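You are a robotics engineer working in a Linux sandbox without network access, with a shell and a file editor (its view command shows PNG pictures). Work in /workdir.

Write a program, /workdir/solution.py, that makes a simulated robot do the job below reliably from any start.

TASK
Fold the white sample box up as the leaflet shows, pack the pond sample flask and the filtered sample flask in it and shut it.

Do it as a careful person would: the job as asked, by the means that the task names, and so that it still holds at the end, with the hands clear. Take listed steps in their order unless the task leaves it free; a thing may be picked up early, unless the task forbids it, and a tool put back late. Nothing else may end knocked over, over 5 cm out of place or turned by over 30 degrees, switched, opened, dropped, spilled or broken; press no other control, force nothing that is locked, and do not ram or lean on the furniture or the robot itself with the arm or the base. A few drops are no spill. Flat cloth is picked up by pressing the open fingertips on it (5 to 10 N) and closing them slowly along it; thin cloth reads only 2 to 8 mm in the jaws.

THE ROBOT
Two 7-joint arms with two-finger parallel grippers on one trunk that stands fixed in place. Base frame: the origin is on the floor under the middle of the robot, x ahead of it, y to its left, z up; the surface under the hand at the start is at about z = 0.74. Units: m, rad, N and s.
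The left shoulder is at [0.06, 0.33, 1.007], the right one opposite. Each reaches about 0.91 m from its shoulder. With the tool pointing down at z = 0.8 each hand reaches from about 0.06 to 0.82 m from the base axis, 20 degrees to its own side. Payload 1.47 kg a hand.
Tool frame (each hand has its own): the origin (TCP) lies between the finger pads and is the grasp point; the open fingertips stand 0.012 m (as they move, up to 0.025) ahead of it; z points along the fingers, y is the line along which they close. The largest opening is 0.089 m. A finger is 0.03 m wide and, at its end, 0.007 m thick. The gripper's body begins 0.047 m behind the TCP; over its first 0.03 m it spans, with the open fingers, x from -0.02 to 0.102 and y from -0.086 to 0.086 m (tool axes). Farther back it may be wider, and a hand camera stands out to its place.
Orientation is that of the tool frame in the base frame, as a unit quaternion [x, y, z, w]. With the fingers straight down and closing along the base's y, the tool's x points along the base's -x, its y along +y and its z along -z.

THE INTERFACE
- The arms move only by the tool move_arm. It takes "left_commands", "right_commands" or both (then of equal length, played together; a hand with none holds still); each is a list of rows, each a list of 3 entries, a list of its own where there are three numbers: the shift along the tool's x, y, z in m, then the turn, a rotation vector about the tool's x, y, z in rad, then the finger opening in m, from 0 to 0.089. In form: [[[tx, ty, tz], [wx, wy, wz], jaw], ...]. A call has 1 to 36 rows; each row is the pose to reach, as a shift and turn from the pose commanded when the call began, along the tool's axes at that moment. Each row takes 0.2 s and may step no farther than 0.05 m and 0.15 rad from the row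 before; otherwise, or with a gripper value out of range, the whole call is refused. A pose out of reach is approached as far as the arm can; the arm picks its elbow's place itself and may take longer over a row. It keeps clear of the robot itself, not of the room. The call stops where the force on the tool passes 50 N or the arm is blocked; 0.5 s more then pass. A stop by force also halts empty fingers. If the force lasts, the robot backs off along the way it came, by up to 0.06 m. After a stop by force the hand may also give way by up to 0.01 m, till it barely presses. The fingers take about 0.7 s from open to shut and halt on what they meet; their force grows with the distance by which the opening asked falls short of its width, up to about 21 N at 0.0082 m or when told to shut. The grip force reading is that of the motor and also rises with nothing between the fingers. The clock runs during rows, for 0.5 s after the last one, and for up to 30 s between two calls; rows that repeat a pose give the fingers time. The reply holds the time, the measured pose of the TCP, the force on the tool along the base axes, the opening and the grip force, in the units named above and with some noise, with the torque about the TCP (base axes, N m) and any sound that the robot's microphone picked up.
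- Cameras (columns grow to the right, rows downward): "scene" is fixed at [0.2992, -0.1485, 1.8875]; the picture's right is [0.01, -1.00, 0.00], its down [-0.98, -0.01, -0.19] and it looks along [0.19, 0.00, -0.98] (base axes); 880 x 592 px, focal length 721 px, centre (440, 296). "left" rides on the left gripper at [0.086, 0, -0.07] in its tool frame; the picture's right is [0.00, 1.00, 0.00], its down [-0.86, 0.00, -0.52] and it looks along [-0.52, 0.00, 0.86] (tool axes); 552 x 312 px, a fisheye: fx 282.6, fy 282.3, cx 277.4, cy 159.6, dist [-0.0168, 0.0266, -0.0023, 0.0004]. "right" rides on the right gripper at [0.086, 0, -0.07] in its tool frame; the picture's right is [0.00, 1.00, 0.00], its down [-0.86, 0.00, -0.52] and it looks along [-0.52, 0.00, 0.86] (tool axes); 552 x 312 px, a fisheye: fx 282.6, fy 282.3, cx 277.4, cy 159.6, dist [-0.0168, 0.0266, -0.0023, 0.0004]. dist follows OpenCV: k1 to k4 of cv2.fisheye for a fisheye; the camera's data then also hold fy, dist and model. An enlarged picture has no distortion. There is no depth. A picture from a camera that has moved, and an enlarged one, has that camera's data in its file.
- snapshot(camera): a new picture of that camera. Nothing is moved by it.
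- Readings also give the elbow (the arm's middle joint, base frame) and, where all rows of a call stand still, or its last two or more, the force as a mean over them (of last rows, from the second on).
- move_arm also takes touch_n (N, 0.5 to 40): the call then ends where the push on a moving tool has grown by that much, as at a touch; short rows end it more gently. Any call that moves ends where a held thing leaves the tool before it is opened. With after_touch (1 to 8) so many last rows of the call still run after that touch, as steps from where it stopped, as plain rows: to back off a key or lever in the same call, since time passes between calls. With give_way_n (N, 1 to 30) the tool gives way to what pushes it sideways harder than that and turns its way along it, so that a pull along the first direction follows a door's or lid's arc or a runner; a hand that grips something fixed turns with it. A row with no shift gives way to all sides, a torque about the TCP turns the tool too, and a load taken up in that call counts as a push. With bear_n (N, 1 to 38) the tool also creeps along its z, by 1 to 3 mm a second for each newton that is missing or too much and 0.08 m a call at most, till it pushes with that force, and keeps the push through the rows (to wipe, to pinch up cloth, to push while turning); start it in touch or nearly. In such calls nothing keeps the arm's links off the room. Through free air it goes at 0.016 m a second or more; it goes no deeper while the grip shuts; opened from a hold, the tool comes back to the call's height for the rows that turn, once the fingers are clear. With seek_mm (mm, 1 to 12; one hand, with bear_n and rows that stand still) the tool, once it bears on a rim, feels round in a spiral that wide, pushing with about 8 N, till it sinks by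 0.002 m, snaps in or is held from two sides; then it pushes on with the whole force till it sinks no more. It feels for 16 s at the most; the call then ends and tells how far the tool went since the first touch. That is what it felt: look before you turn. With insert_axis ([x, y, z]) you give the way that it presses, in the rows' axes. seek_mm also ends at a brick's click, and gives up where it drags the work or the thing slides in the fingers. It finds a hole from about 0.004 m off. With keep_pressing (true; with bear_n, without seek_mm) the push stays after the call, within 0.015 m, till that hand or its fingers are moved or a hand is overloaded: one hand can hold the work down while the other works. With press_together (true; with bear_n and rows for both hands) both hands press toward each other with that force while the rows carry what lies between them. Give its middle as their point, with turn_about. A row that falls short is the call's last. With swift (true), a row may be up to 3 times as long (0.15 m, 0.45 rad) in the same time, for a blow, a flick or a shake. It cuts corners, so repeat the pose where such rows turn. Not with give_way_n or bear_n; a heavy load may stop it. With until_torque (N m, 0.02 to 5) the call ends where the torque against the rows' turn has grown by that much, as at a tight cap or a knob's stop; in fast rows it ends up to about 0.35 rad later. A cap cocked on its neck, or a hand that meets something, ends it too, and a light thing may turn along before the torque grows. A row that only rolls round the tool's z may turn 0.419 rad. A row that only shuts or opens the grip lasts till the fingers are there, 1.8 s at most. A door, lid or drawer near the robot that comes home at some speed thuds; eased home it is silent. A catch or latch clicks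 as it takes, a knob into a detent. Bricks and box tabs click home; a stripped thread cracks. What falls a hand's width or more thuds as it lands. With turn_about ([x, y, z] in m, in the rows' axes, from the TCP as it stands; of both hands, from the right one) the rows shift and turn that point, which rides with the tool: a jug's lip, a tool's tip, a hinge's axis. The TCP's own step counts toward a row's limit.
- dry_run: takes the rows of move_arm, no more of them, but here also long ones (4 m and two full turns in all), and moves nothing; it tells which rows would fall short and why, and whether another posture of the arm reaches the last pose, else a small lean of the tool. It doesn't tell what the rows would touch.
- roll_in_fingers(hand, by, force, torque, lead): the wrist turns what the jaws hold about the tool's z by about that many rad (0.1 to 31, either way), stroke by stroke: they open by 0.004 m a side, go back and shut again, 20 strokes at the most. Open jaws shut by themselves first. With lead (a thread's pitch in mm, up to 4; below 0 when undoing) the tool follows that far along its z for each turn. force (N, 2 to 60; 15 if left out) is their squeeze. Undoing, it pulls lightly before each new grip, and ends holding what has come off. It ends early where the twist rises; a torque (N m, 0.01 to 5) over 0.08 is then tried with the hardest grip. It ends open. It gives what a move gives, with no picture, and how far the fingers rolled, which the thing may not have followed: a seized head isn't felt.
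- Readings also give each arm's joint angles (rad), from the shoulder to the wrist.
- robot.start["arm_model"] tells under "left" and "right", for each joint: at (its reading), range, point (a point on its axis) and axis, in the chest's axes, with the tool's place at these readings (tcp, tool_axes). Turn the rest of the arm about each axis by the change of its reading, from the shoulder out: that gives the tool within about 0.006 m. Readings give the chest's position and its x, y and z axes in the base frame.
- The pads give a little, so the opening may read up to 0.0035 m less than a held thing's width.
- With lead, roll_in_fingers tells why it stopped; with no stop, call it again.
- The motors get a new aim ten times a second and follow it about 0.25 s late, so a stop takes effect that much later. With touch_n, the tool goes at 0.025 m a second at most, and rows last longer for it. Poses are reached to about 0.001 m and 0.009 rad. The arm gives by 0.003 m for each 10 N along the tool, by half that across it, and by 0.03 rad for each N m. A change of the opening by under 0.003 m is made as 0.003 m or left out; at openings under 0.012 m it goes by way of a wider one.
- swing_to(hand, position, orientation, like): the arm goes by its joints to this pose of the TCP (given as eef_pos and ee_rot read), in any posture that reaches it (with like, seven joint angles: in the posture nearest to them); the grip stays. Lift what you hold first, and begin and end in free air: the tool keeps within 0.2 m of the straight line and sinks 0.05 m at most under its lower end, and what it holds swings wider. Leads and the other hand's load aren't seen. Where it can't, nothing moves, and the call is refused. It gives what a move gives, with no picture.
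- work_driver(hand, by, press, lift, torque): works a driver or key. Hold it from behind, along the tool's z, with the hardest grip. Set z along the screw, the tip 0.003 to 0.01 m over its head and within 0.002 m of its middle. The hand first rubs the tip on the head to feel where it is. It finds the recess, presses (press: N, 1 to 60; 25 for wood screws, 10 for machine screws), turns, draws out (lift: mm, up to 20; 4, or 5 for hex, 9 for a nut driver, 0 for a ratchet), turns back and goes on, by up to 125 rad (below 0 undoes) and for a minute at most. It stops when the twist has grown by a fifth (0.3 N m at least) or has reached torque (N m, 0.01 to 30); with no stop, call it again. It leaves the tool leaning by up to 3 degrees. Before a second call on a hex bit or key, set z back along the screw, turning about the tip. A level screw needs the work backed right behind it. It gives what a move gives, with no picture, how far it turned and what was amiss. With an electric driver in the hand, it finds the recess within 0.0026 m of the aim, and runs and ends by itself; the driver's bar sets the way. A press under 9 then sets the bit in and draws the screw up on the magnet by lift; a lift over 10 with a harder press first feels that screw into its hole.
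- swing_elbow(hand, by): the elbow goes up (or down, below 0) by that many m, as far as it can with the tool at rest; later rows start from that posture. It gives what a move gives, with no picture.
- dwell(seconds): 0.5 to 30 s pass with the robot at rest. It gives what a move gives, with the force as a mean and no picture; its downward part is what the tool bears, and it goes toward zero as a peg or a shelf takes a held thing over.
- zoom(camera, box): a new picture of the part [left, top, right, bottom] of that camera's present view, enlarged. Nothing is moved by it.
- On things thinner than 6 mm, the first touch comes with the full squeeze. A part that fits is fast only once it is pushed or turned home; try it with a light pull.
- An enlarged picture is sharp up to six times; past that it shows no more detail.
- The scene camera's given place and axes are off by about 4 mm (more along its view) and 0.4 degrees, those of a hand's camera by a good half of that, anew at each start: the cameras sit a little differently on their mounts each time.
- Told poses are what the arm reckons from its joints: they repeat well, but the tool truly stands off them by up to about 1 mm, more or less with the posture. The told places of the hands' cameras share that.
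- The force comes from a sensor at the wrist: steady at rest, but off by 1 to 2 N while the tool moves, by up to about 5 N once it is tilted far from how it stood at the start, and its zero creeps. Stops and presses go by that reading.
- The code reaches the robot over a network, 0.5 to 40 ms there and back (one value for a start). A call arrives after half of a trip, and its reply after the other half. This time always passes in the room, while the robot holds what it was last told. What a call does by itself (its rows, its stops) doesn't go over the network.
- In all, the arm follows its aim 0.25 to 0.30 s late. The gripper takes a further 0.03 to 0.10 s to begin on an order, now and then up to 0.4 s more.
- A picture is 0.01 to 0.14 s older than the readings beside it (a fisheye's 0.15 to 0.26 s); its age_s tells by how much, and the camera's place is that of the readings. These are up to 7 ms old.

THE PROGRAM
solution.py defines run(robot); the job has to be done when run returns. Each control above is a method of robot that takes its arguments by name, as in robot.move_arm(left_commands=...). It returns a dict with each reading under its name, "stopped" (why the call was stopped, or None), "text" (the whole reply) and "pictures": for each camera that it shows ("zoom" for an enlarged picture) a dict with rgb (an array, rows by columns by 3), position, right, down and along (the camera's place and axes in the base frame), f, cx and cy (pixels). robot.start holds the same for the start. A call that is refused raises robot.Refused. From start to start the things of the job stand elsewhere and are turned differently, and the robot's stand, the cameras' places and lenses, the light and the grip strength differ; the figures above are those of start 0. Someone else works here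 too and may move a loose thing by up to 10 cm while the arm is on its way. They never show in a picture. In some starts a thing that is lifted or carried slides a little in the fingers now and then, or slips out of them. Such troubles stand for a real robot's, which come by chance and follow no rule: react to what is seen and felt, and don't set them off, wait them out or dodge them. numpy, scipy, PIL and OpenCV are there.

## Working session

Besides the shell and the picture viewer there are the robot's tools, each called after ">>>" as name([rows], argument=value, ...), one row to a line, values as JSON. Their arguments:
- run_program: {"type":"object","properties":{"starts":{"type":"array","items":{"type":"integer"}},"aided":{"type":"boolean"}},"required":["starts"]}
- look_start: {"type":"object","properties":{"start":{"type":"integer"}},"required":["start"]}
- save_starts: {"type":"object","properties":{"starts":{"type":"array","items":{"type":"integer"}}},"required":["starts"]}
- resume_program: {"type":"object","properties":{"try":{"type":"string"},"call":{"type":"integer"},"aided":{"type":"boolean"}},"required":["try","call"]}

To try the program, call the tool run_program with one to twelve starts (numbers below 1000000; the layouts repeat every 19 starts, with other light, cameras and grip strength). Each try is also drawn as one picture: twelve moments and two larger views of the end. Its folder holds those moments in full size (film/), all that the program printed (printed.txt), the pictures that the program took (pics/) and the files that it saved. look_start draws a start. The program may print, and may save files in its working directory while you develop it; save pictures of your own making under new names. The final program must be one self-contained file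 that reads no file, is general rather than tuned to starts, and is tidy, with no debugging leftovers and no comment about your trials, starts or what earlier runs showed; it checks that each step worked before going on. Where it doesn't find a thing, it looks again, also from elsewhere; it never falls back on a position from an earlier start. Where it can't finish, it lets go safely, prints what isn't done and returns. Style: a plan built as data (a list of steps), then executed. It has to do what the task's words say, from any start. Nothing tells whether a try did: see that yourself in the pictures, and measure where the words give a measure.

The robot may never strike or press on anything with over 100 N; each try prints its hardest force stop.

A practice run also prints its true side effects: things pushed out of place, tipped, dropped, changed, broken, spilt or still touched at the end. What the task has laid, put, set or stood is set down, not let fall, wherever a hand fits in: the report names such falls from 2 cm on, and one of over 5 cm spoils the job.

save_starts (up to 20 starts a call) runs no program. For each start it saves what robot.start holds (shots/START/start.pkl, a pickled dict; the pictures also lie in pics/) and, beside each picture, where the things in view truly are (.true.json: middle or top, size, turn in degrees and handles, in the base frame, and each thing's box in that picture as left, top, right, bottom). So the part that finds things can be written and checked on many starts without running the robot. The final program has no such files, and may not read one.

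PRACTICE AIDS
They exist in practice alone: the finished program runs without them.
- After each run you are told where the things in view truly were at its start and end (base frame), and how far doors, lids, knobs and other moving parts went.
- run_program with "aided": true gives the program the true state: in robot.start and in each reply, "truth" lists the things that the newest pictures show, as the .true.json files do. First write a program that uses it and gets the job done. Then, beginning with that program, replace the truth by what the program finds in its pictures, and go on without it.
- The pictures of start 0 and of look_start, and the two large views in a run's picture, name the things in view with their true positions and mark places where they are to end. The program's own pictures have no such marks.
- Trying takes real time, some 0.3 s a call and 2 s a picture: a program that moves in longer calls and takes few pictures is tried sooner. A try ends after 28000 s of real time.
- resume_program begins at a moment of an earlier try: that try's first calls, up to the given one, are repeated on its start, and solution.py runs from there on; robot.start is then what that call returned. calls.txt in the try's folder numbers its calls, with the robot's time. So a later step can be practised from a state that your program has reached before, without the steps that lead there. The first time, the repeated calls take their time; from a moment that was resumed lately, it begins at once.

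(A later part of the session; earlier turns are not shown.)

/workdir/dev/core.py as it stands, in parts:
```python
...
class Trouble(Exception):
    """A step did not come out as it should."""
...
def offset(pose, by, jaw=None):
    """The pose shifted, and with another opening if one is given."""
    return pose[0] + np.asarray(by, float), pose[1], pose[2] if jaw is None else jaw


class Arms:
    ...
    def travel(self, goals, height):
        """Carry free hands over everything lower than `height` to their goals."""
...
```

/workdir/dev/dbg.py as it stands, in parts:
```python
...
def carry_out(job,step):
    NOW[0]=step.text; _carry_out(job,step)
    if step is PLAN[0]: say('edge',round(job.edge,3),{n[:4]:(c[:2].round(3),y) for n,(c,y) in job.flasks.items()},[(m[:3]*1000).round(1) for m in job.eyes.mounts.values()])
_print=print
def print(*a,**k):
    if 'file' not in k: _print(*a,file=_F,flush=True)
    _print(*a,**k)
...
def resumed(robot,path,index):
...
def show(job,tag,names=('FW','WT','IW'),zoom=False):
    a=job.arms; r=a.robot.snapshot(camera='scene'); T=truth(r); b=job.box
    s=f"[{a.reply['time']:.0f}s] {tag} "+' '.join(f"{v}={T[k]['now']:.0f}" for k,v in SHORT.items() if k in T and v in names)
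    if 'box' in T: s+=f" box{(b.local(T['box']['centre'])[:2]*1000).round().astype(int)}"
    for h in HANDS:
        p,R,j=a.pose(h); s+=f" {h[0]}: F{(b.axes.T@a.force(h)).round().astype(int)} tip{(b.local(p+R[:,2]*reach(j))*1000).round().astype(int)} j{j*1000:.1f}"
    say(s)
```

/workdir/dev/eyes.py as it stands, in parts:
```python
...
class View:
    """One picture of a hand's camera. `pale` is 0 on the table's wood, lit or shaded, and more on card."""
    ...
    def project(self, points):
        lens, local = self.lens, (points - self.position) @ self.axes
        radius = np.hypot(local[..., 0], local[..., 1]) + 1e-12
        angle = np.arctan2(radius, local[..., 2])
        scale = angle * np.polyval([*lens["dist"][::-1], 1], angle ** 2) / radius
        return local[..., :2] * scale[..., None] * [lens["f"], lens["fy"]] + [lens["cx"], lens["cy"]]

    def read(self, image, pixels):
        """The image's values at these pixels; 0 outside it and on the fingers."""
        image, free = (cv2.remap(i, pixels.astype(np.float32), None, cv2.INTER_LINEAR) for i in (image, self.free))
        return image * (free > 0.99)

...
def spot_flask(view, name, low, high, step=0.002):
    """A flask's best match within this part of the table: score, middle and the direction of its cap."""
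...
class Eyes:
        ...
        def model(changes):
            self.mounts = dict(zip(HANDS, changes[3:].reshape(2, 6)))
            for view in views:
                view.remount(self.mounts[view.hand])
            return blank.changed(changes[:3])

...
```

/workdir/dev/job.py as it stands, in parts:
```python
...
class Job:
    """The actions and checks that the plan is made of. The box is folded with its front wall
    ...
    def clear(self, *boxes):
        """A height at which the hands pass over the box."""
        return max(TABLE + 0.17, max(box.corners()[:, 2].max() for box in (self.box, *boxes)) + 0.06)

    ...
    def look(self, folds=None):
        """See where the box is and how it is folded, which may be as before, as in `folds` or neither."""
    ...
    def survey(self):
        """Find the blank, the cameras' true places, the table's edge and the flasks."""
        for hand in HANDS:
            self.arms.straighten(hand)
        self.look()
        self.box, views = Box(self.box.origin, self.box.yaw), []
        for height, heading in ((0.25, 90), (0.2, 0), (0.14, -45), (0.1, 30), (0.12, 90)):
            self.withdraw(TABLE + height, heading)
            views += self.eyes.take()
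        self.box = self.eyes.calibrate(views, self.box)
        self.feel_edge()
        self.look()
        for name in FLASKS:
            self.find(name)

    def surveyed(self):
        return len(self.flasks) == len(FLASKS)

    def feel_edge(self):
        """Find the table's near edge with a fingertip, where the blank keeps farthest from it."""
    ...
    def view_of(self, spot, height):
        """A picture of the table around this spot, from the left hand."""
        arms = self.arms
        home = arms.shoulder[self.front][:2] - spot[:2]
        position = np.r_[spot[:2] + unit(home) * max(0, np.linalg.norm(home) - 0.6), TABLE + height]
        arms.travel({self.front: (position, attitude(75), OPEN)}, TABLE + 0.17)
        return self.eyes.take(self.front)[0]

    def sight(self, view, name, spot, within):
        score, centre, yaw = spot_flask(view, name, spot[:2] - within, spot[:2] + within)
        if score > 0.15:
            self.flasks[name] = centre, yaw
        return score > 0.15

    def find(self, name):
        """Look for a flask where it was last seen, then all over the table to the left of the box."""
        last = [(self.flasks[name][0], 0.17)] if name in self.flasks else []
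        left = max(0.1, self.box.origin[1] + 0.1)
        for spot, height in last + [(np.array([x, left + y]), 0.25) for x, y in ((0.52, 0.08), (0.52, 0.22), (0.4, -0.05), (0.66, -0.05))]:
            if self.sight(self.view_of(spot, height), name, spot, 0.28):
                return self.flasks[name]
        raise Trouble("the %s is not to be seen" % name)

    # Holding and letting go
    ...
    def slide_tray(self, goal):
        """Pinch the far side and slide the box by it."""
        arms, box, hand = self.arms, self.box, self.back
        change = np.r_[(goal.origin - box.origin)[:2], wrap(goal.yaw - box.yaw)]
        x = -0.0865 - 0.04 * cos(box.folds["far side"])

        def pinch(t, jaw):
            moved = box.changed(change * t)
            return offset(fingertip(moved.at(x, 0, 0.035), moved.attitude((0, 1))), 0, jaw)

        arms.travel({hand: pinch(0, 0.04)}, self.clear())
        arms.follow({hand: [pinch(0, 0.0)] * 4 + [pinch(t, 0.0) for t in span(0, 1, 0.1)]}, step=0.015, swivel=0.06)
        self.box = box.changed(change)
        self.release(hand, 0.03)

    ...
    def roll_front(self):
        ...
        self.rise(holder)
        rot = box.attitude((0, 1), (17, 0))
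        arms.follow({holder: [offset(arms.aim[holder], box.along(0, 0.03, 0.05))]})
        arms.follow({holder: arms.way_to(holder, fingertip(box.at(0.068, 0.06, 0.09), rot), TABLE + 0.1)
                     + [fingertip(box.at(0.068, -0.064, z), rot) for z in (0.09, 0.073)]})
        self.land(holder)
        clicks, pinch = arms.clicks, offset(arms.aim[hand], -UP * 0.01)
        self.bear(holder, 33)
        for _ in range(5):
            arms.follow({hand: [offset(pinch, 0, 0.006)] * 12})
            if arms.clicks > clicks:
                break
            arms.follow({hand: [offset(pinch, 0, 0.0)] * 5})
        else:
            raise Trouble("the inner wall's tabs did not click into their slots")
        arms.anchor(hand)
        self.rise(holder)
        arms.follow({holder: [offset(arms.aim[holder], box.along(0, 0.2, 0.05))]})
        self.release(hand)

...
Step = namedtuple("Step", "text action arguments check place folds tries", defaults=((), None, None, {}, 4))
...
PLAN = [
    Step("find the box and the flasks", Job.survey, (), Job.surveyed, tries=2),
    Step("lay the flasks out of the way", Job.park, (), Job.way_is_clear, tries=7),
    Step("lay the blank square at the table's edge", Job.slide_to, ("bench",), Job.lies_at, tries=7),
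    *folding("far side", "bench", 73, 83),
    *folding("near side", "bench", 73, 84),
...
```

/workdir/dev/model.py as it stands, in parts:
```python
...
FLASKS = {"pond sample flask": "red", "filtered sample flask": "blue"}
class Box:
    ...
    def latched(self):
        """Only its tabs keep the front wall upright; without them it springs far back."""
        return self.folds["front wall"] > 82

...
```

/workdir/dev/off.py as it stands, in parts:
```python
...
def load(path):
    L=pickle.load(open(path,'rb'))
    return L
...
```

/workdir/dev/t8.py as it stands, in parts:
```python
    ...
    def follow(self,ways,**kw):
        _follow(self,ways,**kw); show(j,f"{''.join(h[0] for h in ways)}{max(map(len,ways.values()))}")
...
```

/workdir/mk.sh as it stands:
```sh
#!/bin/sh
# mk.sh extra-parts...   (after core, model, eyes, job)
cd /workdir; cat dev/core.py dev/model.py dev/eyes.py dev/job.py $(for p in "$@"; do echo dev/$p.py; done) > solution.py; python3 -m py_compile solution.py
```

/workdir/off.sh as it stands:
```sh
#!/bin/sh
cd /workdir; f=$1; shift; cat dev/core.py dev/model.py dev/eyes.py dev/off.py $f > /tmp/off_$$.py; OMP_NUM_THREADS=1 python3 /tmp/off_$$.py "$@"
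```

View /tmp/m.png

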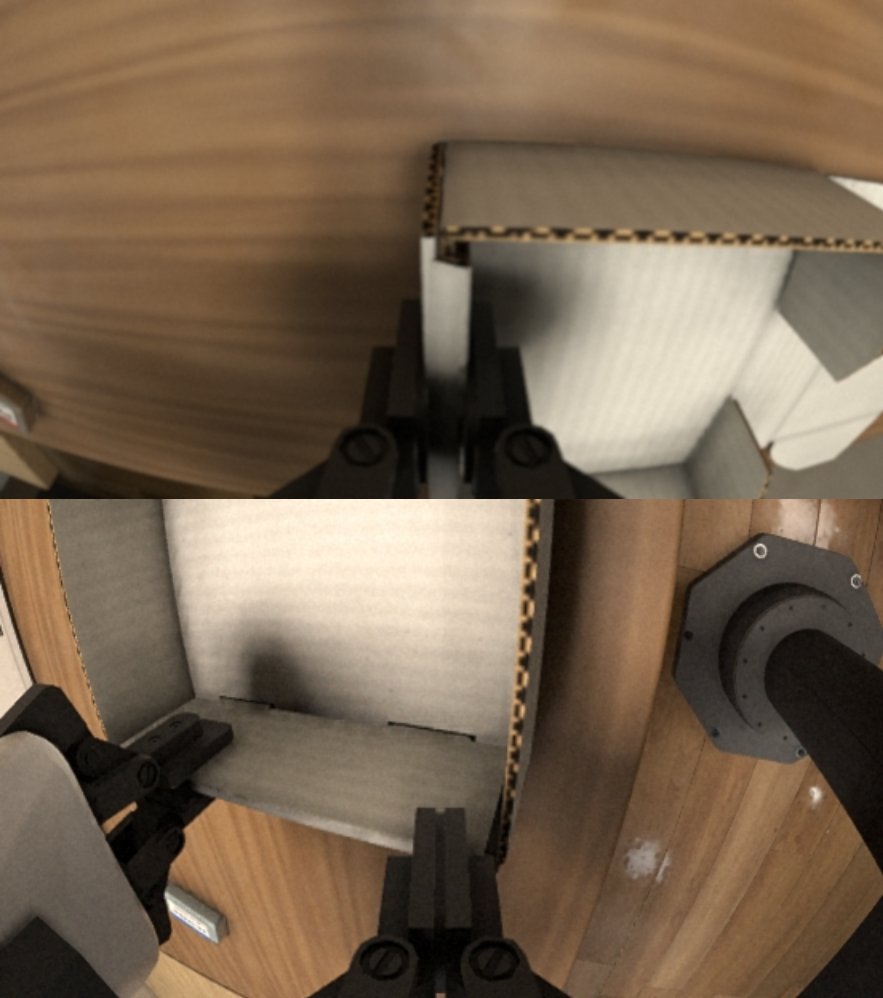

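```bash
cd /workdir && sed -i 's/ j{j\*1000:.1f}"/ j{j*1000:.1f} g{a.reply[h+"_grasp_force"]:.0f}"/; s/s+=f" {h\[0\]}: F{\(.*\) g{a.reply\[h+"_grasp_force"\]:.0f}"/s+=f" {h[0]}: F{\1 g{a.reply[h+'"'"'_grasp_force'"'"']:.0f}"/' dev/dbg.py && grep -n "grasp_force" dev/dbg.py && cat > dev/t9.py <<'EOF'
def run(robot):
    j=resumed(robot,'051_start13',32); a=j.arms
    show(j,'start')
    p=a.aim['left']
    for jaw in (.006,.007,.008,.009,.009,.010,.011,.012):
        a.follow({'left':[offset(p,0,jaw)]*8}); show(j,f'jaw {jaw}')
        if a.clicks: break
EOF
./mk.sh dbg t9
```

```text
99:        p,R,j=a.pose(h); s+=f" {h[0]}: F{(b.axes.T@a.force(h)).round().astype(int)} tip{(b.local(p+R[:,2]*reach(j))*1000).round().astype(int)} j{j*1000:.1f} g{a.reply[h+'_grasp_force']:.0f}"
```

>>> resume_program(try="051_start13", call=238, aided=true)

```text
start 13: the program ran to its end; ended at 483 s after 5 calls; force stops 0; side effects: sample box front is still touched; sample box roll is still touched; sample box inner is still touched; picture: runs/054_start13/film.png
truly, at the start (base frame, m): white sample box middle [0.59, -0.145, 0.741], turned -167.0 degrees; pond sample flask middle [0.466, 0.214, 0.749], turned 58.0 degrees; white sample box inside top [0.591, -0.147, 0.743], turned -167.0 degrees; filtered sample flask middle [0.707, 0.106, 0.749], turned -17.0 degrees; white sample box right side middle [0.477, -0.171, 0.741], turned to -0.0 degrees (shut 90.0, open 0.0); white sample box right back ear middle [0.498, -0.266, 0.741], turned to 0.0 degrees (shut 90.0, open 0.0); white sample box right front ear middle [0.456, -0.075, 0.741], turned to -0.0 degrees (shut 90.0, open 0.0); white sample box back wall middle [0.612, -0.244, 0.741],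 turned to -0.0 degrees (shut 90.0, open 0.0); white sample box right lid wing middle [0.533, -0.364, 0.741], turned to 0.0 degrees (shut 90.0, open 0.0); white sample box front wall middle [0.568, -0.046, 0.741], turned to -0.0 degrees (shut 90.0, open 0.0); white sample box inner wall middle [0.554, 0.017, 0.741], turned to -0.0 degrees (shut 90.0, open 0.0); white sample box wall top middle [0.561, -0.014, 0.741], turned to -0.0 degrees (shut 90.0, open 0.0); white sample box lid middle [0.633, -0.338, 0.741], turned to -0.0 degrees (shut 90.0, open 0.0); white sample box left side middle [0.704, -0.12, 0.741], turned to -0.0 degrees (shut 90.0, open 0.0); white sample box left back ear middle [0.725, -0.215, 0.741], turned to 0.0 degrees (shut 90.0, open 0.0); white sample box left front ear middle [0.682, -0.025, 0.741], turned to -0.0 degrees (shut 90.0, open 0.0)
truly, at the end (base frame, m): white sample box middle [0.52, -0.172, 0.743], turned 179.0 degrees; pond sample flask middle [0.466, 0.214, 0.749], turned 58.0 degrees; white sample box inside top [0.52, -0.174, 0.744], turned 179.0 degrees; filtered sample flask middle [0.707, 0.106, 0.749], turned -17.0 degrees; white sample box left front ear middle [0.579, -0.104, 0.771], turned to 89.7 degrees (shut 90.0, open 0.0); white sample box wall top middle [0.522, -0.103, 0.801], turned to 86.0 degrees (shut 90.0, open 0.0); white sample box inner wall middle [0.522, -0.107, 0.772], turned to 94.4 degrees (shut 90.0, open 0.0); white sample box front wall middle [0.522, -0.1, 0.771], turned to 90.1 degrees (shut 90.0, open 0.0); white sample box right front ear middle [0.464, -0.102, 0.771], turned to 89.7 degrees (shut 90.0, open 0.0); white sample box right side middle [0.433, -0.17, 0.772], turned to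 89.0 degrees (shut 90.0, open 0.0); white sample box left side middle [0.607, -0.173, 0.772], turned to 89.0 degrees (shut 90.0, open 0.0); white sample box left back ear middle [0.577, -0.242, 0.774], turned to 86.7 degrees (shut 90.0, open 0.0); white sample box right back ear middle [0.462, -0.24, 0.774], turned to 87.0 degrees (shut 90.0, open 0.0); white sample box back wall middle [0.519, -0.273, 0.744], turned to -1.4 degrees (shut 90.0, open 0.0); white sample box lid middle [0.517, -0.369, 0.743], turned to -0.3 degrees (shut 90.0, open 0.0); white sample box right lid wing middle [0.413, -0.371, 0.743], turned to 0.1 degrees (shut 90.0, open 0.0)
truly, parts that move: white sample box right side turns from 90 (shut) to 0 (open) degrees: -0 at the start, -0 to 89 on the way, 89 at the end; white sample box right back ear turns from 90 (shut) to 0 (open) degrees: 0 at the start, 0 to 87 on the way, 87 at the end; white sample box right front ear turns from 90 (shut) to 0 (open) degrees: -0 at the start, -0 to 89.8 on the way, 89.7 at the end; white sample box back wall turns from 90 (shut) to 0 (open) degrees: -0 at the start, -1.4 to -0 on the way, -1.4 at the end; white sample box right lid wing turns from 90 (shut) to 0 (open) degrees: 0 at the start, 0 to 0.1 on the way, 0.1 at the end; white sample box front wall turns from 90 (shut) to 0 (open) degrees: -0 at the start, -0 to 90.3 on the way, 90.1 at the end; white sample box inner wall turns from 90 (shut) to 0 (open) degrees: -0 at the start, -0 to 114.8 on the way, 94.4 at the end; white sample box wall top turns from 90 (shut) to 0 (open) degrees: -0 at the start, -0 to 86 on the way, 86 at the end
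```

```bash
cd /workdir && cat runs/054_start13/trace.txt
```

```text
[478s] start FW=90 WT=65 IW=115 box[-6 -1] l: F[ 2 -7 13] tip[-48 -69  34] j9.1 g20 r: F[11  7 31] tip[ 65 -66  64] j0.0 g22
[480s] jaw 0.006 FW=90 WT=68 IW=112 box[-6 -1] l: F[ 1 -6 12] tip[-49 -69  34] j9.5 g20 r: F[ 9  6 31] tip[ 65 -66  64] j0.0 g22
   heard click, click
[483s] jaw 0.007 FW=90 WT=86 IW=94 box[-6 -1] l: F[ 0 -5 11] tip[-49 -69  32] j9.9 g10 r: F[ 8  7 31] tip[ 64 -66  62] j0.0 g22
```

```bash
cd /workdir && cat > dev/t9.py <<'EOF'
def run(robot):
    j=resumed(robot,'051_start13',32); a=j.arms
    show(j,'start')
    p=a.aim['left']
    for jaw in (.0075,.0075,0,.0085,.0085,0,.007,.007,.008,.009,.010,.011,0,.0065,.0065,0,.006,.006,0,.005,.005):
        a.follow({'left':[offset(p,0,jaw)]*8}); show(j,f'jaw {jaw}')
EOF
./mk.sh dbg t9
```

```text
(no output)
```

>>> resume_program(try="051_start13", call=239, aided=true)

```text
start 13: the program ran to its end; ended at 528 s after 43 calls; force stops 0; side effects: sample box front is still touched; sample box roll is still touched; sample box inner is still touched; picture: runs/055_start13/film.png
truly, at the start (base frame, m): white sample box middle [0.59, -0.145, 0.741], turned -167.0 degrees; pond sample flask middle [0.466, 0.214, 0.749], turned 58.0 degrees; white sample box inside top [0.591, -0.147, 0.743], turned -167.0 degrees; filtered sample flask middle [0.707, 0.106, 0.749], turned -17.0 degrees; white sample box right side middle [0.477, -0.171, 0.741], turned to -0.0 degrees (shut 90.0, open 0.0); white sample box right back ear middle [0.498, -0.266, 0.741], turned to 0.0 degrees (shut 90.0, open 0.0); white sample box right front ear middle [0.456, -0.075, 0.741], turned to -0.0 degrees (shut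 90.0, open 0.0); white sample box back wall middle [0.612, -0.244, 0.741], turned to -0.0 degrees (shut 90.0, open 0.0); white sample box right lid wing middle [0.533, -0.364, 0.741], turned to 0.0 degrees (shut 90.0, open 0.0); white sample box front wall middle [0.568, -0.046, 0.741], turned to -0.0 degrees (shut 90.0, open 0.0); white sample box inner wall middle [0.554, 0.017, 0.741], turned to -0.0 degrees (shut 90.0, open 0.0); white sample box wall top middle [0.561, -0.014, 0.741], turned to -0.0 degrees (shut 90.0, open 0.0); white sample box lid middle [0.633, -0.338, 0.741], turned to -0.0 degrees (shut 90.0, open 0.0); white sample box left side middle [0.704, -0.12, 0.741], turned to -0.0 degrees (shut 90.0, open 0.0); white sample box left back ear middle [0.725, -0.215, 0.741], turned to 0.0 degrees (shut 90.0, open 0.0); white sample box left front ear middle [0.682, -0.025, 0.741], turned to -0.0 degrees (shut 90.0, open 0.0)
truly, at the end (base frame, m): white sample box middle [0.523, -0.17, 0.742], turned 178.0 degrees; pond sample flask middle [0.466, 0.214, 0.749], turned 58.0 degrees; white sample box inside top [0.523, -0.172, 0.743], turned 178.0 degrees; filtered sample flask middle [0.707, 0.106, 0.749], turned -17.0 degrees; white sample box left front ear middle [0.582, -0.103, 0.771], turned to 89.6 degrees (shut 90.0, open 0.0); white sample box wall top middle [0.525, -0.102, 0.8], turned to 89.8 degrees (shut 90.0, open 0.0); white sample box inner wall middle [0.525, -0.105, 0.771], turned to 90.7 degrees (shut 90.0, open 0.0); white sample box front wall middle [0.525, -0.098, 0.771], turned to 89.8 degrees (shut 90.0, open 0.0); white sample box right front ear middle [0.467, -0.1, 0.771], turned to 89.6 degrees (shut 90.0, open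 0.0); white sample box right side middle [0.436, -0.168, 0.772], turned to 89.2 degrees (shut 90.0, open 0.0); white sample box left side middle [0.61, -0.172, 0.772], turned to 89.2 degrees (shut 90.0, open 0.0); white sample box left back ear middle [0.579, -0.241, 0.772], turned to 86.7 degrees (shut 90.0, open 0.0); white sample box right back ear middle [0.464, -0.238, 0.772], turned to 86.9 degrees (shut 90.0, open 0.0); white sample box back wall middle [0.52, -0.271, 0.742], turned to -0.6 degrees (shut 90.0, open 0.0); white sample box lid middle [0.518, -0.367, 0.742], turned to -0.1 degrees (shut 90.0, open 0.0); white sample box right lid wing middle [0.414, -0.368, 0.742], turned to 0.1 degrees (shut 90.0, open 0.0)
truly, parts that move: white sample box right side turns from 90 (shut) to 0 (open) degrees: -0 at the start, -0 to 89.2 on the way, 89.2 at the end; white sample box right back ear turns from 90 (shut) to 0 (open) degrees: 0 at the start, 0 to 87 on the way, 86.9 at the end; white sample box right front ear turns from 90 (shut) to 0 (open) degrees: -0 at the start, -0 to 89.8 on the way, 89.6 at the end; white sample box back wall turns from 90 (shut) to 0 (open) degrees: -0 at the start, -1.6 to -0 on the way, -0.6 at the end; white sample box right lid wing turns from 90 (shut) to 0 (open) degrees: 0 at the start, 0 to 0.1 on the way, 0.1 at the end; white sample box front wall turns from 90 (shut) to 0 (open) degrees: -0 at the start, -0 to 90.3 on the way, 89.8 at the end; white sample box inner wall turns from 90 (shut) to 0 (open) degrees: -0 at the start, -0 to 114.8 on the way, 90.7 at the end; white sample box wall top turns from 90 (shut) to 0 (open) degrees: -0 at the start, -0 to 89.8 on the way, 89.8 at the end
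```

```bash
cd /workdir && cat runs/055_start13/trace.txt
```

```text
[479s] start FW=90 WT=67 IW=113 box[-6 -1] l: F[ 1 -6 12] tip[-49 -69  34] j9.5 g20 r: F[ 9  6 31] tip[ 65 -66  64] j0.0 g22
[482s] jaw 0.0075 FW=90 WT=68 IW=112 box[-7 -1] l: F[-3 -1  0] tip[-49 -70  34] j9.5 g20 r: F[ 9  5 31] tip[ 64 -67  64] j0.0 g22
[485s] jaw 0.0075 FW=90 WT=68 IW=112 box[-7 -1] l: F[-4 -1  0] tip[-49 -70  34] j9.5 g21 r: F[10  5 34] tip[ 64 -67  64] j0.0 g22
[487s] jaw 0 FW=90 WT=69 IW=111 box[-7 -2] l: F[-4 -1  0] tip[-50 -70  34] j9.5 g20 r: F[ 9  5 33] tip[ 63 -67  64] j0.0 g22
   heard click, click
[489s] jaw 0.0085 FW=90 WT=87 IW=93 box[-7 -2] l: F[-1 -2  0] tip[-49 -70  34] j9.9 g14 r: F[ 6  5 31] tip[ 63 -67  62] j0.0 g23
[491s] jaw 0.0085 FW=90 WT=87 IW=93 box[-8 -2] l: F[ 0 -2  0] tip[-49 -70  34] j9.9 g14 r: F[ 6  5 32] tip[ 63 -67  62] j0.0 g22
[494s] jaw 0 FW=90 WT=88 IW=93 box[-8 -2] l: F[-1 -3  0] tip[-49 -70  34] j9.5 g28 r: F[ 5  5 32] tip[ 62 -67  62] j0.0 g22
[496s] jaw 0.007 FW=90 WT=88 IW=93 box[-8 -2] l: F[-2 -1  0] tip[-49 -70  34] j9.9 g10 r: F[ 5  5 31] tip[ 62 -67  62] j0.0 g23
[498s] jaw 0.007 FW=90 WT=88 IW=93 box[-8 -2] l: F[-2 -1  0] tip[-49 -70  34] j9.9 g10 r: F[ 5  4 31] tip[ 62 -67  62] j0.0 g22
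[500s] jaw 0.008 FW=90 WT=88 IW=92 box[-8 -2] l: F[-3 -2  0] tip[-49 -70  34] j9.9 g6 r: F[ 4  4 31] tip[ 62 -67  62] j0.0 g23
[503s] jaw 0.009 FW=90 WT=89 IW=91 box[-8 -2] l: F[ 0 -2  0] tip[-49 -70  34] j9.9 g3 r: F[ 5  3 32] tip[ 62 -68  62] j0.0 g22
[505s] jaw 0.01 FW=90 WT=89 IW=91 box[-8 -2] l: F[-1 -2  1] tip[-49 -70  34] j9.9 g3 r: F[ 5  4 32] tip[ 61 -68  62] j0.0 g23
[507s] jaw 0.011 FW=90 WT=90 IW=91 box[-8 -2] l: F[ 0 -1  0] tip[-49 -69  34] j11.0 g1 r: F[ 4  3 32] tip[ 61 -68  62] j0.0 g22
[510s] jaw 0 FW=90 WT=90 IW=91 box[-8 -2] l: F[-1 -2  1] tip[-49 -70  34] j9.9 g27 r: F[ 4  3 32] tip[ 61 -68  62] j0.0 g23
[512s] jaw 0.0065 FW=90 WT=90 IW=91 box[-8 -2] l: F[-2 -1  2] tip[-49 -70  34] j9.9 g12 r: F[ 4  3 32] tip[ 61 -68  62] j0.0 g23
[514s] jaw 0.0065 FW=90 WT=90 IW=91 box[-9 -2] l: F[-3 -1  2] tip[-49 -70  34] j9.9 g12 r: F[ 4  3 32] tip[ 61 -68  62] j0.0 g23
[517s] jaw 0 FW=90 WT=90 IW=91 box[-9 -3] l: F[-3 -1  1] tip[-49 -70  34] j9.5 g28 r: F[ 4  3 32] tip[ 61 -68  62] j0.0 g22
[519s] jaw 0.006 FW=90 WT=90 IW=91 box[-9 -3] l: F[-2 -3  1] tip[-49 -70  34] j9.9 g15 r: F[ 4  3 32] tip[ 61 -68  62] j0.0 g24
[521s] jaw 0.006 FW=90 WT=90 IW=91 box[-9 -3] l: F[-2 -3  1] tip[-49 -70  34] j9.9 g15 r: F[ 4  3 32] tip[ 61 -68  62] j0.0 g23
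[524s] jaw 0 FW=90 WT=90 IW=91 box[-9 -3] l: F[-4 -2  1] tip[-49 -70  34] j9.5 g28 r: F[ 4  3 32] tip[ 61 -68  62] j0.0 g23
[526s] jaw 0.005 FW=90 WT=90 IW=91 box[-9 -3] l: F[-2 -3  1] tip[-49 -70  34] j9.9 g17 r: F[ 4  3 32] tip[ 61 -68  62] j0.0 g22
[528s] jaw 0.005 FW=90 WT=90 IW=91 box[-9 -3] l: F[-2 -3  1] tip[-49 -70  34] j9.9 g17 r: F[ 4  3 32] tip[ 61 -68  62] j0.0 g23
```

```bash
cd /workdir && cat > /tmp/s1.py <<'EOF'
import glob
for path in sorted(glob.glob('runs/051_start*/log.pkl')):
    L=load(path); out=[]
    for i,p in enumerate(L):
        if 'find the box' not in p['tag'] and 'flasks' not in p['tag']: continue
        if p['hand']!='left': continue
        p=dict(p,rgb=cv2.imdecode(p['rgb'],-1)); v=View(p,p['hand'],p['pose'],p['mount'])
        for t in p['truth'] or []:
            if t['name'] in FLASKS:
                c=np.array(t['centre']); px=v.project(c[None])[0]
                if not(15<px[0]<537 and 15<px[1]<297): continue
                s,cc,y=spot_flask(v,t['name'],c[:2]-.08,c[:2]+.08)
                out.append(f"{t['name'][:1]} r{np.linalg.norm(c-v.position):.2f} px{px.round().astype(int)} free{v.read(v.free,px[None,None])[0,0]:.0f} s{s:.2f}")
    print(path[5:17],' | '.join(out))
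EOF
./off.sh /tmp/s1.py
```

```text
051_start11/ f r0.29 px[428  63] free1 s0.65 | p r0.40 px[119 197] free1 s0.22 | p r0.39 px[235 294] free1 s0.11 | f r0.28 px[113 149] free1 s0.61 | p r0.35 px[200 106] free1 s0.39 | f r0.38 px[388 129] free1 s0.52 | p r0.35 px[198 104] free1 s0.41 | f r0.38 px[386 126] free1 s0.52
051_start13/ f r0.33 px[475  55] free1 s0.62 | p r0.39 px[116 188] free1 s0.19 | p r0.38 px[223 288] free1 s0.08 | f r0.27 px[ 91 108] free1 s0.65 | p r0.32 px[222  64] free1 s0.38 | f r0.38 px[432 105] free1 s0.54 | p r0.32 px[223  64] free1 s0.38 | f r0.38 px[433 103] free1 s0.53
051_start15/ p r0.27 px[187  74] free1 s0.59 | p r0.32 px[182 162] free1 s0.37 | f r0.33 px[93 68] free1 s0.67 | p r0.29 px[255 236] free1 s0.27 | f r0.33 px[123 216] free1 s0.05 | p r0.23 px[106 158] free1 s0.52 | p r0.39 px[223 176] free1 s0.52 | f r0.33 px[294  94] free1 s0.67 | p r0.39 px[223 175] free1 s0.54 | f r0.33 px[293  92] free1 s0.70 | p r0.37 px[226 154] free1 s0.55 | f r0.32 px[300  65] free1 s0.67 | p r0.25 px[275 105] free1 s0.59 | p r0.15 px[171  97] free1 s0.66 | p r0.16 px[277 166] free1 s0.74 | f r0.20 px[516  75] free1 s0.82 | p r0.25 px[278 104] free1 s0.51 | f r0.26 px[401  63] free1 s0.76
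051_start3/l f r0.27 px[183  66] free1 s0.71 | f r0.33 px[197  53] free1 s0.67 | f r0.32 px[242 173] free1 s0.67 | p r0.27 px[ 94 114] free1 s0.57 | f r0.27 px[316 210] free1 s0.74 | f r0.23 px[178 209] free1 s0.31 | f r0.21 px[149  82] free1 s0.71 | f r0.27 px[177  58] free1 s0.78 | p r0.34 px[370  86] free1 s0.36 | f r0.38 px[217 172] free1 s0.73 | p r0.34 px[369  86] free1 s0.36 | f r0.38 px[217 172] free1 s0.72 | f r0.27 px[178  58] free1 s0.78 | p r0.34 px[378  59] free1 s0.36 | f r0.36 px[220 150] free1 s0.73 | f r0.25 px[275 102] free1 s0.83 | f r0.15 px[276 164] free1 s0.87 | p r0.31 px[488  68] free1 s0.54 | f r0.25 px[278 102] free1 s0.74
051_start7/l p r0.25 px[298  36] free1 s0.40 | f r0.30 px[407 109] free1 s0.67 | p r0.32 px[136 117] free1 s0.31 | p r0.30 px[186 229] free1 s0.11 | f r0.25 px[126 120] free1 s0.69 | p r0.22 px[70 69] free1 s0.30 | p r0.35 px[292 139] free1 s0.46 | f r0.39 px[383 163] free1 s0.62 | p r0.35 px[292 138] free1 s0.45 | f r0.39 px[383 161] free1 s0.62
051_start8/l p r0.37 px[425  91] free1 s0.37 | f r0.38 px[463  24] free1 s0.60 | f r0.30 px[30 35] free1 s0.45 | p r0.27 px[488 140] free1 s0.49 | p r0.32 px[445 109] free1 s0.42 | f r0.34 px[489  32] free1 s0.63 | p r0.38 px[442  76] free1 s0.38 | p r0.38 px[441  76] free1 s0.39 | p r0.45 px[441 166] free1 s0.27 | f r0.42 px[466 104] free1 s0.52 | p r0.33 px[445 109] free1 s0.42 | f r0.34 px[489  31] free1 s0.62 | p r0.32 px[444 108] free1 s0.41 | f r0.34 px[488  30] free1 s0.60 | p r0.37 px[419  91] free1 s0.39 | f r0.38 px[456  23] free1 s0.60 | f r0.30 px[26 34] free1 s0.29 | p r0.27 px[482 137] free1 s0.48 | p r0.32 px[445 109] free1 s0.42 | f r0.34 px[489  31] free1 s0.62 | p r0.26 px[370 104] free1 s0.45 | p r0.38 px[441  75] free1 s0.38 | p r0.45 px[439 166] free1 s0.27 | f r0.42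 px[465 104] free1 s0.53 | p r0.32 px[444 109] free1 s0.44 | f r0.34 px[488  30] free1 s0.61
```

```bash
cd /workdir && python3 - <<'EOF'
import re
p='dev/job.py'; s=open(p).read()
def rep(a,b,n=1):
    global s
    assert s.count(a)>=1,a
    s=s.replace(a,b) if n==0 else s.replace(a,b,n)
rep('''        for _ in range(5):
            arms.follow({hand: [offset(pinch, 0, 0.006)] * 12})
            if arms.clicks > clicks:
                break
            arms.follow({hand: [offset(pinch, 0, 0.0)] * 5})
''','''        for jaw in 3 * (0.007, 0.008, 0.009, 0.01, 0.0):  # easing the pinch lets the inner wall slide down
            arms.follow({hand: [offset(pinch, 0, jaw)] * 8})
            if arms.clicks > clicks:
                break
''')
rep('''        arms.travel({hand: pinch(0, 0.04)}, self.clear())
''','''        aside = np.r_[arms.aim[self.front][0][0], max(box.origin[1], goal.origin[1]) + 0.25, self.clear()]
        arms.follow({self.front: [(aside, *arms.aim[self.front][1:])]})
        arms.travel({hand: pinch(0, 0.04)}, self.clear())
''')
rep('''        """Find the blank, the cameras' true places, the table's edge and the flasks."""''','''        """Find the blank, the cameras' true places and the table's edge."""''')
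rep('''        self.feel_edge()
        self.look()
        for name in FLASKS:
            self.find(name)

    def surveyed(self):
        return len(self.flasks) == len(FLASKS)
''','''        self.feel_edge()

    def surveyed(self):
        return self.edge is not None
''')
rep('''        for spot, height in last + [(np.array([x, left + y]), 0.25) for x, y in ((0.52, 0.08), (0.52, 0.22), (0.4, -0.05), (0.66, -0.05))]:
            if self.sight(self.view_of(spot, height), name, spot, 0.28):
                return self.flasks[name]
        raise Trouble("the %s is not to be seen" % name)
''','''        spots = (0.54, 0.08), (0.54, 0.22), (0.4, -0.05), (0.66, -0.05), (0.68, 0.2), (0.4, 0.25)
        for spot, height in last + [(np.array([x, left + y]), 0.25) for x, y in spots]:
            if self.sight(self.view_of(spot, height), name, spot, 0.3):
                return self.flasks[name]
        raise Trouble("the %s is not to be seen" % name)

    def found(self, name):
        return name in self.flasks
''')
rep('''    Step("find the box and the flasks", Job.survey, (), Job.surveyed, tries=2),
''','''    Step("find the box and the table's edge", Job.survey, (), Job.surveyed, tries=2),
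    *[Step("find the " + name, Job.find, (name,), Job.found, tries=2) for name in FLASKS],
''')
open(p,'w').write(s)
p='dev/model.py'; s=open(p).read()
rep('["front wall"] > 82','["front wall"] > 72')
open(p,'w').write(s)
p='dev/dbg.py'; s=open(p).read()
rep('if step is PLAN[0]:','if step is PLAN[2]:')
open(p,'w').write(s)
EOF
./mk.sh dbg
```

```text
(no output)
```

>>> run_program(starts=[8,11,13,14], aided=true)

```text
start 8: the program ran to its end; ended at 941 s after 468 calls; force stops 0; side effects: none; picture: runs/056_start8/film.png
truly, at the start (base frame, m): white sample box middle [0.537, 0.027, 0.741], turned -168.0 degrees; pond sample flask middle [0.729, 0.17, 0.749], turned -31.0 degrees; white sample box inside top [0.537, 0.025, 0.743], turned -168.0 degrees; filtered sample flask middle [0.769, 0.263, 0.749], turned 21.0 degrees; white sample box inner wall middle [0.503, 0.19, 0.741], turned to -0.0 degrees (shut 90.0, open 0.0); white sample box wall top middle [0.51, 0.158, 0.741], turned to -0.0 degrees (shut 90.0, open 0.0); white sample box right front ear middle [0.403, 0.099, 0.741], turned to -0.0 degrees (shut 90.0, open 0.0); white sample box right back ear middle [0.443, -0.092, 0.741], turned to 0.0 degrees (shut 90.0, open 0.0); white sample box front wall middle [0.516, 0.126, 0.741], turned to -0.0 degrees (shut 90.0, open 0.0); white sample box right side middle [0.423, 0.003, 0.741], turned to -0.0 degrees (shut 90.0, open 0.0); white sample box right lid wing middle [0.475, -0.191, 0.741], turned to 0.0 degrees (shut 90.0, open 0.0); white sample box back wall middle [0.557, -0.072, 0.741], turned to -0.0 degrees (shut 90.0, open 0.0); white sample box left front ear middle [0.631, 0.146, 0.741], turned to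 -0.0 degrees (shut 90.0, open 0.0); white sample box lid middle [0.577, -0.166, 0.741], turned to -0.0 degrees (shut 90.0, open 0.0); white sample box lid flap middle [0.595, -0.256, 0.741], turned to -0.0 degrees (shut 90.0, open 0.0); white sample box left side middle [0.65, 0.05, 0.741], turned to -0.0 degrees (shut 90.0, open 0.0)
truly, at the end (base frame, m): white sample box wall top middle [0.502, 0.022, 0.801], turned to 84.7 degrees (shut 90.0, open 0.0); white sample box lid middle [0.502, -0.054, 0.803], turned to 90.5 degrees (shut 90.0, open 0.0); white sample box lid flap middle [0.502, 0.014, 0.78], turned to 89.1 degrees (shut 90.0, open 0.0); white sample box front wall middle [0.502, 0.025, 0.771], turned to 89.5 degrees (shut 90.0, open 0.0); white sample box right lid wing middle [0.419, -0.049, 0.781], turned to 88.1 degrees (shut 90.0, open 0.0); white sample box right side middle [0.415, -0.046, 0.771], turned to 89.2 degrees (shut 90.0, open 0.0); white sample box left side middle [0.588, -0.048, 0.771], turned to 89.6 degrees (shut 90.0, open 0.0); white sample box back wall middle [0.501, -0.119, 0.771], turned to 87.7 degrees (shut 90.0, open 0.0)
truly, parts that move: white sample box inner wall turns from 90 (shut) to 0 (open) degrees: -0 at the start, -0 to 123.9 on the way, 94.6 at the end; white sample box wall top turns from 90 (shut) to 0 (open) degrees: -0 at the start, -0.5 to 87.4 on the way, 84.7 at the end; white sample box right front ear turns from 90 (shut) to 0 (open) degrees: -0 at the start, -11 to 146.1 on the way, 89.6 at the end; white sample box right back ear turns from 90 (shut) to 0 (open) degrees: 0 at the start, -11 to 153.2 on the way, 89.5 at the end; white sample box front wall turns from 90 (shut) to 0 (open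) degrees: -0 at the start, -0.6 to 90.5 on the way, 89.5 at the end; white sample box right side turns from 90 (shut) to 0 (open) degrees: -0 at the start, -0.2 to 140.1 on the way, 89.2 at the end; white sample box right lid wing turns from 90 (shut) to 0 (open) degrees: 0 at the start, -0.3 to 141.9 on the way, 88.1 at the end; white sample box back wall turns from 90 (shut) to 0 (open) degrees: -0 at the start, -1.2 to 90.4 on the way, 87.7 at the end
The box is folded and shut, with both flasks in it.

start 11: the program ran to its end; ended at 938 s after 464 calls; force stops 0; side effects: none; picture: runs/056_start11/film.png
truly, at the start (base frame, m): white sample box middle [0.531, -0.184, 0.741], turned -158.0 degrees; pond sample flask middle [0.422, 0.18, 0.749], turned 166.0 degrees; white sample box inside top [0.532, -0.186, 0.743], turned -158.0 degrees; filtered sample flask middle [0.645, 0.091, 0.749], turned -164.0 degrees; white sample box inner wall middle [0.468, -0.03, 0.741], turned to -0.0 degrees (shut 90.0, open 0.0); white sample box wall top middle [0.48, -0.06, 0.741], turned to -0.0 degrees (shut 90.0, open 0.0); white sample box right side middle [0.424, -0.229, 0.741], turned to -0.0 degrees (shut 90.0, open 0.0); white sample box right back ear middle [0.462, -0.319, 0.741], turned to 0.0 degrees (shut 90.0, open 0.0); white sample box right front ear middle [0.387, -0.138, 0.741], turned to -0.0 degrees (shut 90.0, open 0.0); white sample box front wall middle [0.493, -0.091, 0.741], turned to -0.0 degrees (shut 90.0, open 0.0); white sample box left front ear middle [0.601, -0.05, 0.741], turned to -0.0 degrees (shut 90.0, open 0.0); white sample box back wall middle [0.57, -0.278, 0.741], turned to -0.0 degrees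 (shut 90.0, open 0.0); white sample box right lid wing middle [0.512, -0.409, 0.741], turned to 0.0 degrees (shut 90.0, open 0.0); white sample box lid middle [0.607, -0.366, 0.741], turned to -0.0 degrees (shut 90.0, open 0.0); white sample box left side middle [0.639, -0.14, 0.741], turned to -0.0 degrees (shut 90.0, open 0.0); white sample box left back ear middle [0.676, -0.23, 0.741], turned to 0.0 degrees (shut 90.0, open 0.0)
truly, at the end (base frame, m): white sample box wall top middle [0.451, -0.005, 0.801], turned to 85.9 degrees (shut 90.0, open 0.0); white sample box lid middle [0.449, -0.078, 0.799], turned to 91.0 degrees (shut 90.0, open 0.0); white sample box lid flap middle [0.451, -0.012, 0.773], turned to 89.1 degrees (shut 90.0, open 0.0); white sample box inner wall middle [0.451, -0.009, 0.772], turned to 93.4 degrees (shut 90.0, open 0.0); white sample box front wall middle [0.451, -0.001, 0.771], turned to 89.5 degrees (shut 90.0, open 0.0); white sample box right lid wing middle [0.366, -0.073, 0.777], turned to 88.2 degrees (shut 90.0, open 0.0); white sample box right side middle [0.362, -0.071, 0.771], turned to 89.3 degrees (shut 90.0, open 0.0); white sample box left side middle [0.536, -0.076, 0.771], turned to 89.6 degrees (shut 90.0, open 0.0); white sample box back wall middle [0.447, -0.145, 0.771], turned to 89.8 degrees (shut 90.0, open 0.0); box leaflet middle [0.85, -0.097, 0.873], turned -95.0 degrees
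truly, parts that move: white sample box inner wall turns from 90 (shut) to 0 (open) degrees: -0 at the start, -0 to 124.6 on the way, 93.4 at the end; white sample box wall top turns from 90 (shut) to 0 (open) degrees: -0 at the start, -0.6 to 88.1 on the way, 85.9 at the end; white sample box right side turns from 90 (shut) to 0 (open) degrees: -0 at the start, -0.1 to 140.3 on the way, 89.3 at the end; white sample box right back ear turns from 90 (shut) to 0 (open) degrees: 0 at the start, -11.2 to 146.3 on the way, 89.6 at the end; white sample box right front ear turns from 90 (shut) to 0 (open) degrees: -0 at the start, -11.3 to 145.1 on the way, 89.6 at the end; white sample box front wall turns from 90 (shut) to 0 (open) degrees: -0 at the start, -0.2 to 90.5 on the way, 89.5 at the end; white sample box left front ear turns from 90 (shut) to 0 (open) degrees: -0 at the start, -12.5 to 145.5 on the way, 89.6 at the end; white sample box back wall turns from 90 (shut) to 0 (open) degrees: -0 at the start, -2 to 90.4 on the way, 89.8 at the end
The box is folded and shut, with both flasks in it.

start 13: the program ran to its end; ended at 999 s after 492 calls; force stops 0; side effects: none; picture: runs/056_start13/film.png
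truly, at the start (base frame, m): white sample box middle [0.59, -0.145, 0.741], turned -167.0 degrees; pond sample flask middle [0.466, 0.214, 0.749], turned 58.0 degrees; white sample box inside top [0.591, -0.147, 0.743], turned -167.0 degrees; filtered sample flask middle [0.707, 0.106, 0.749], turned -17.0 degrees; white sample box right side middle [0.477, -0.171, 0.741], turned to -0.0 degrees (shut 90.0, open 0.0); white sample box right back ear middle [0.498, -0.266, 0.741], turned to 0.0 degrees (shut 90.0, open 0.0); white sample box right front ear middle [0.456, -0.075, 0.741], turned to -0.0 degrees (shut 90.0, open 0.0); white sample box back wall middle [0.612, -0.244, 0.741], turned to -0.0 degrees (shut 90.0, open 0.0); white sample box right lid wing middle [0.533, -0.364, 0.741], turned to 0.0 degrees (shut 90.0, open 0.0); white sample box front wall middle [0.568, -0.046, 0.741], turned to -0.0 degrees (shut 90.0, open 0.0); white sample box inner wall middle [0.554, 0.017, 0.741], turned to -0.0 degrees (shut 90.0, open 0.0); white sample box wall top middle [0.561, -0.014, 0.741], turned to -0.0 degrees (shut 90.0, open 0.0); white sample box lid middle [0.633, -0.338, 0.741], turned to -0.0 degrees (shut 90.0, open 0.0); white sample box left side middle [0.704, -0.12, 0.741], turned to -0.0 degrees (shut 90.0, open 0.0); white sample box left back ear middle [0.725, -0.215, 0.741], turned to 0.0 degrees (shut 90.0, open 0.0); white sample box left front ear middle [0.682, -0.025, 0.741], turned to -0.0 degrees (shut 90.0, open 0.0)
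truly, at the end (base frame, m): white sample box middle [0.501, -0.049, 0.741], turned 179.0 degrees; white sample box wall top middle [0.502, 0.019, 0.801], turned to 84.2 degrees (shut 90.0, open 0.0); white sample box lid middle [0.501, -0.057, 0.804], turned to 89.4 degrees (shut 90.0, open 0.0); white sample box lid flap middle [0.502, 0.011, 0.782], turned to 90.0 degrees (shut 90.0, open 0.0); white sample box inner wall middle [0.502, 0.015, 0.772], turned to 95.0 degrees (shut 90.0, open 0.0); white sample box front wall middle [0.502, 0.022, 0.771], turned to 89.5 degrees (shut 90.0, open 0.0); white sample box right lid wing middle [0.418, -0.051, 0.782], turned to 88.1 degrees (shut 90.0, open 0.0); white sample box right side middle [0.414, -0.048, 0.771], turned to 89.2 degrees (shut 90.0, open 0.0); white sample box left side middle [0.588, -0.05, 0.771], turned to 89.3 degrees (shut 90.0, open 0.0); white sample box back wall middle [0.5, -0.122, 0.771], turned to 87.6 degrees (shut 90.0, open 0.0)
truly, parts that move: white sample box right side turns from 90 (shut) to 0 (open) degrees: -0 at the start, -0.1 to 140.3 on the way, 89.2 at the end; white sample box right back ear turns from 90 (shut) to 0 (open) degrees: 0 at the start, -11.4 to 147.1 on the way, 89.4 at the end; white sample box right front ear turns from 90 (shut) to 0 (open) degrees: -0 at the start, -11.4 to 146 on the way, 89.6 at the end; white sample box back wall turns from 90 (shut) to 0 (open) degrees: -0 at the start, -2.7 to 90.4 on the way, 87.6 at the end; white sample box right lid wing turns from 90 (shut) to 0 (open) degrees: 0 at the start, -0.4 to 143.5 on the way, 88.1 at the end; white sample box front wall turns from 90 (shut) to 0 (open) degrees: -0 at the start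, -0.9 to 90.5 on the way, 89.5 at the end; white sample box inner wall turns from 90 (shut) to 0 (open) degrees: -0 at the start, -0 to 124.8 on the way, 95 at the end; white sample box wall top turns from 90 (shut) to 0 (open) degrees: -0 at the start, -0.5 to 86.6 on the way, 84.2 at the end
The box is folded and shut, with both flasks in it.

start 14: the program ran to its end; ended at 1002 s after 515 calls; force stops 0; side effects: none; picture: runs/056_start14/film.png
truly, at the start (base frame, m): white sample box middle [0.482, -0.246, 0.741], turned 153.0 degrees; pond sample flask middle [0.409, 0.017, 0.749], turned -120.0 degrees; white sample box inside top [0.481, -0.248, 0.743], turned 153.0 degrees; filtered sample flask middle [0.572, 0.055, 0.749], turned 87.0 degrees; white sample box back wall middle [0.436, -0.336, 0.741], turned to -0.0 degrees (shut 90.0, open 0.0); white sample box left back ear middle [0.541, -0.386, 0.741], turned to 0.0 degrees (shut 90.0, open 0.0); white sample box lid middle [0.393, -0.422, 0.741], turned to 0.0 degrees (shut 90.0, open 0.0); white sample box left lid wing middle [0.484, -0.472, 0.741], turned to 0.0 degrees (shut 90.0, open 0.0); white sample box left side middle [0.586, -0.299, 0.741], turned to -0.0 degrees (shut 90.0, open 0.0); white sample box right front ear middle [0.423, -0.106, 0.741], turned to -0.0 degrees (shut 90.0, open 0.0); white sample box right back ear middle [0.334, -0.281, 0.741], turned to 0.0 degrees (shut 90.0, open 0.0); white sample box right lid wing middle [0.298, -0.378, 0.741], turned to 0.0 degrees (shut 90.0, open 0.0); white sample box inner wall middle [0.557, -0.097, 0.741], turned to -0.0 degrees (shut 90.0, open 0.0); white sample box lid flap middle [0.351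, -0.503, 0.741], turned to -0.0 degrees (shut 90.0, open 0.0); white sample box right side middle [0.378, -0.193, 0.741], turned to -0.0 degrees (shut 90.0, open 0.0); white sample box wall top middle [0.543, -0.126, 0.741], turned to -0.0 degrees (shut 90.0, open 0.0)
truly, at the end (base frame, m): white sample box wall top middle [0.459, -0.008, 0.801], turned to 84.5 degrees (shut 90.0, open 0.0); white sample box lid middle [0.459, -0.082, 0.8], turned to 90.8 degrees (shut 90.0, open 0.0); white sample box lid flap middle [0.459, -0.015, 0.775], turned to 89.3 degrees (shut 90.0, open 0.0); white sample box inner wall middle [0.459, -0.012, 0.772], turned to 94.7 degrees (shut 90.0, open 0.0); white sample box front wall middle [0.46, -0.005, 0.771], turned to 89.5 degrees (shut 90.0, open 0.0); white sample box right lid wing middle [0.376, -0.078, 0.778], turned to 88.2 degrees (shut 90.0, open 0.0); white sample box right side middle [0.372, -0.076, 0.771], turned to 89.2 degrees (shut 90.0, open 0.0); white sample box left side middle [0.546, -0.077, 0.771], turned to 89.5 degrees (shut 90.0, open 0.0); white sample box back wall middle [0.458, -0.148, 0.771], turned to 89.3 degrees (shut 90.0, open 0.0); box leaflet middle [0.771, -0.248, 0.873], turned -83.0 degrees
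truly, parts that move: white sample box back wall turns from 90 (shut) to 0 (open) degrees: -0 at the start, -1.2 to 90.4 on the way, 89.3 at the end; white sample box left back ear turns from 90 (shut) to 0 (open) degrees: 0 at the start, -14 to 146.4 on the way, 89.6 at the end; white sample box lid turns from 90 (shut) to 0 (open) degrees: 0 at the start, -0.6 to 90.8 on the way, 90.8 at the end; white sample box left lid wing turns from 90 (shut) to 0 (open) degrees: 0 at the start, 0 to 147.8 on the way, 88.2 at the end; white sample box left side turns from 90 (shut) to 0 (open) degrees: -0 at the start, -0 to 141.6 on the way, 89.5 at the end; white sample box right front ear turns from 90 (shut) to 0 (open) degrees: -0 at the start, -12.7 to 146.8 on the way, 89.6 at the end; white sample box right back ear turns from 90 (shut) to 0 (open) degrees: 0 at the start, -12.7 to 146.1 on the way, 89.6 at the end; white sample box right lid wing turns from 90 (shut) to 0 (open) degrees: 0 at the start, 0 to 142.7 on the way, 88.2 at the end
The box is folded and shut, with both flasks in it.
```

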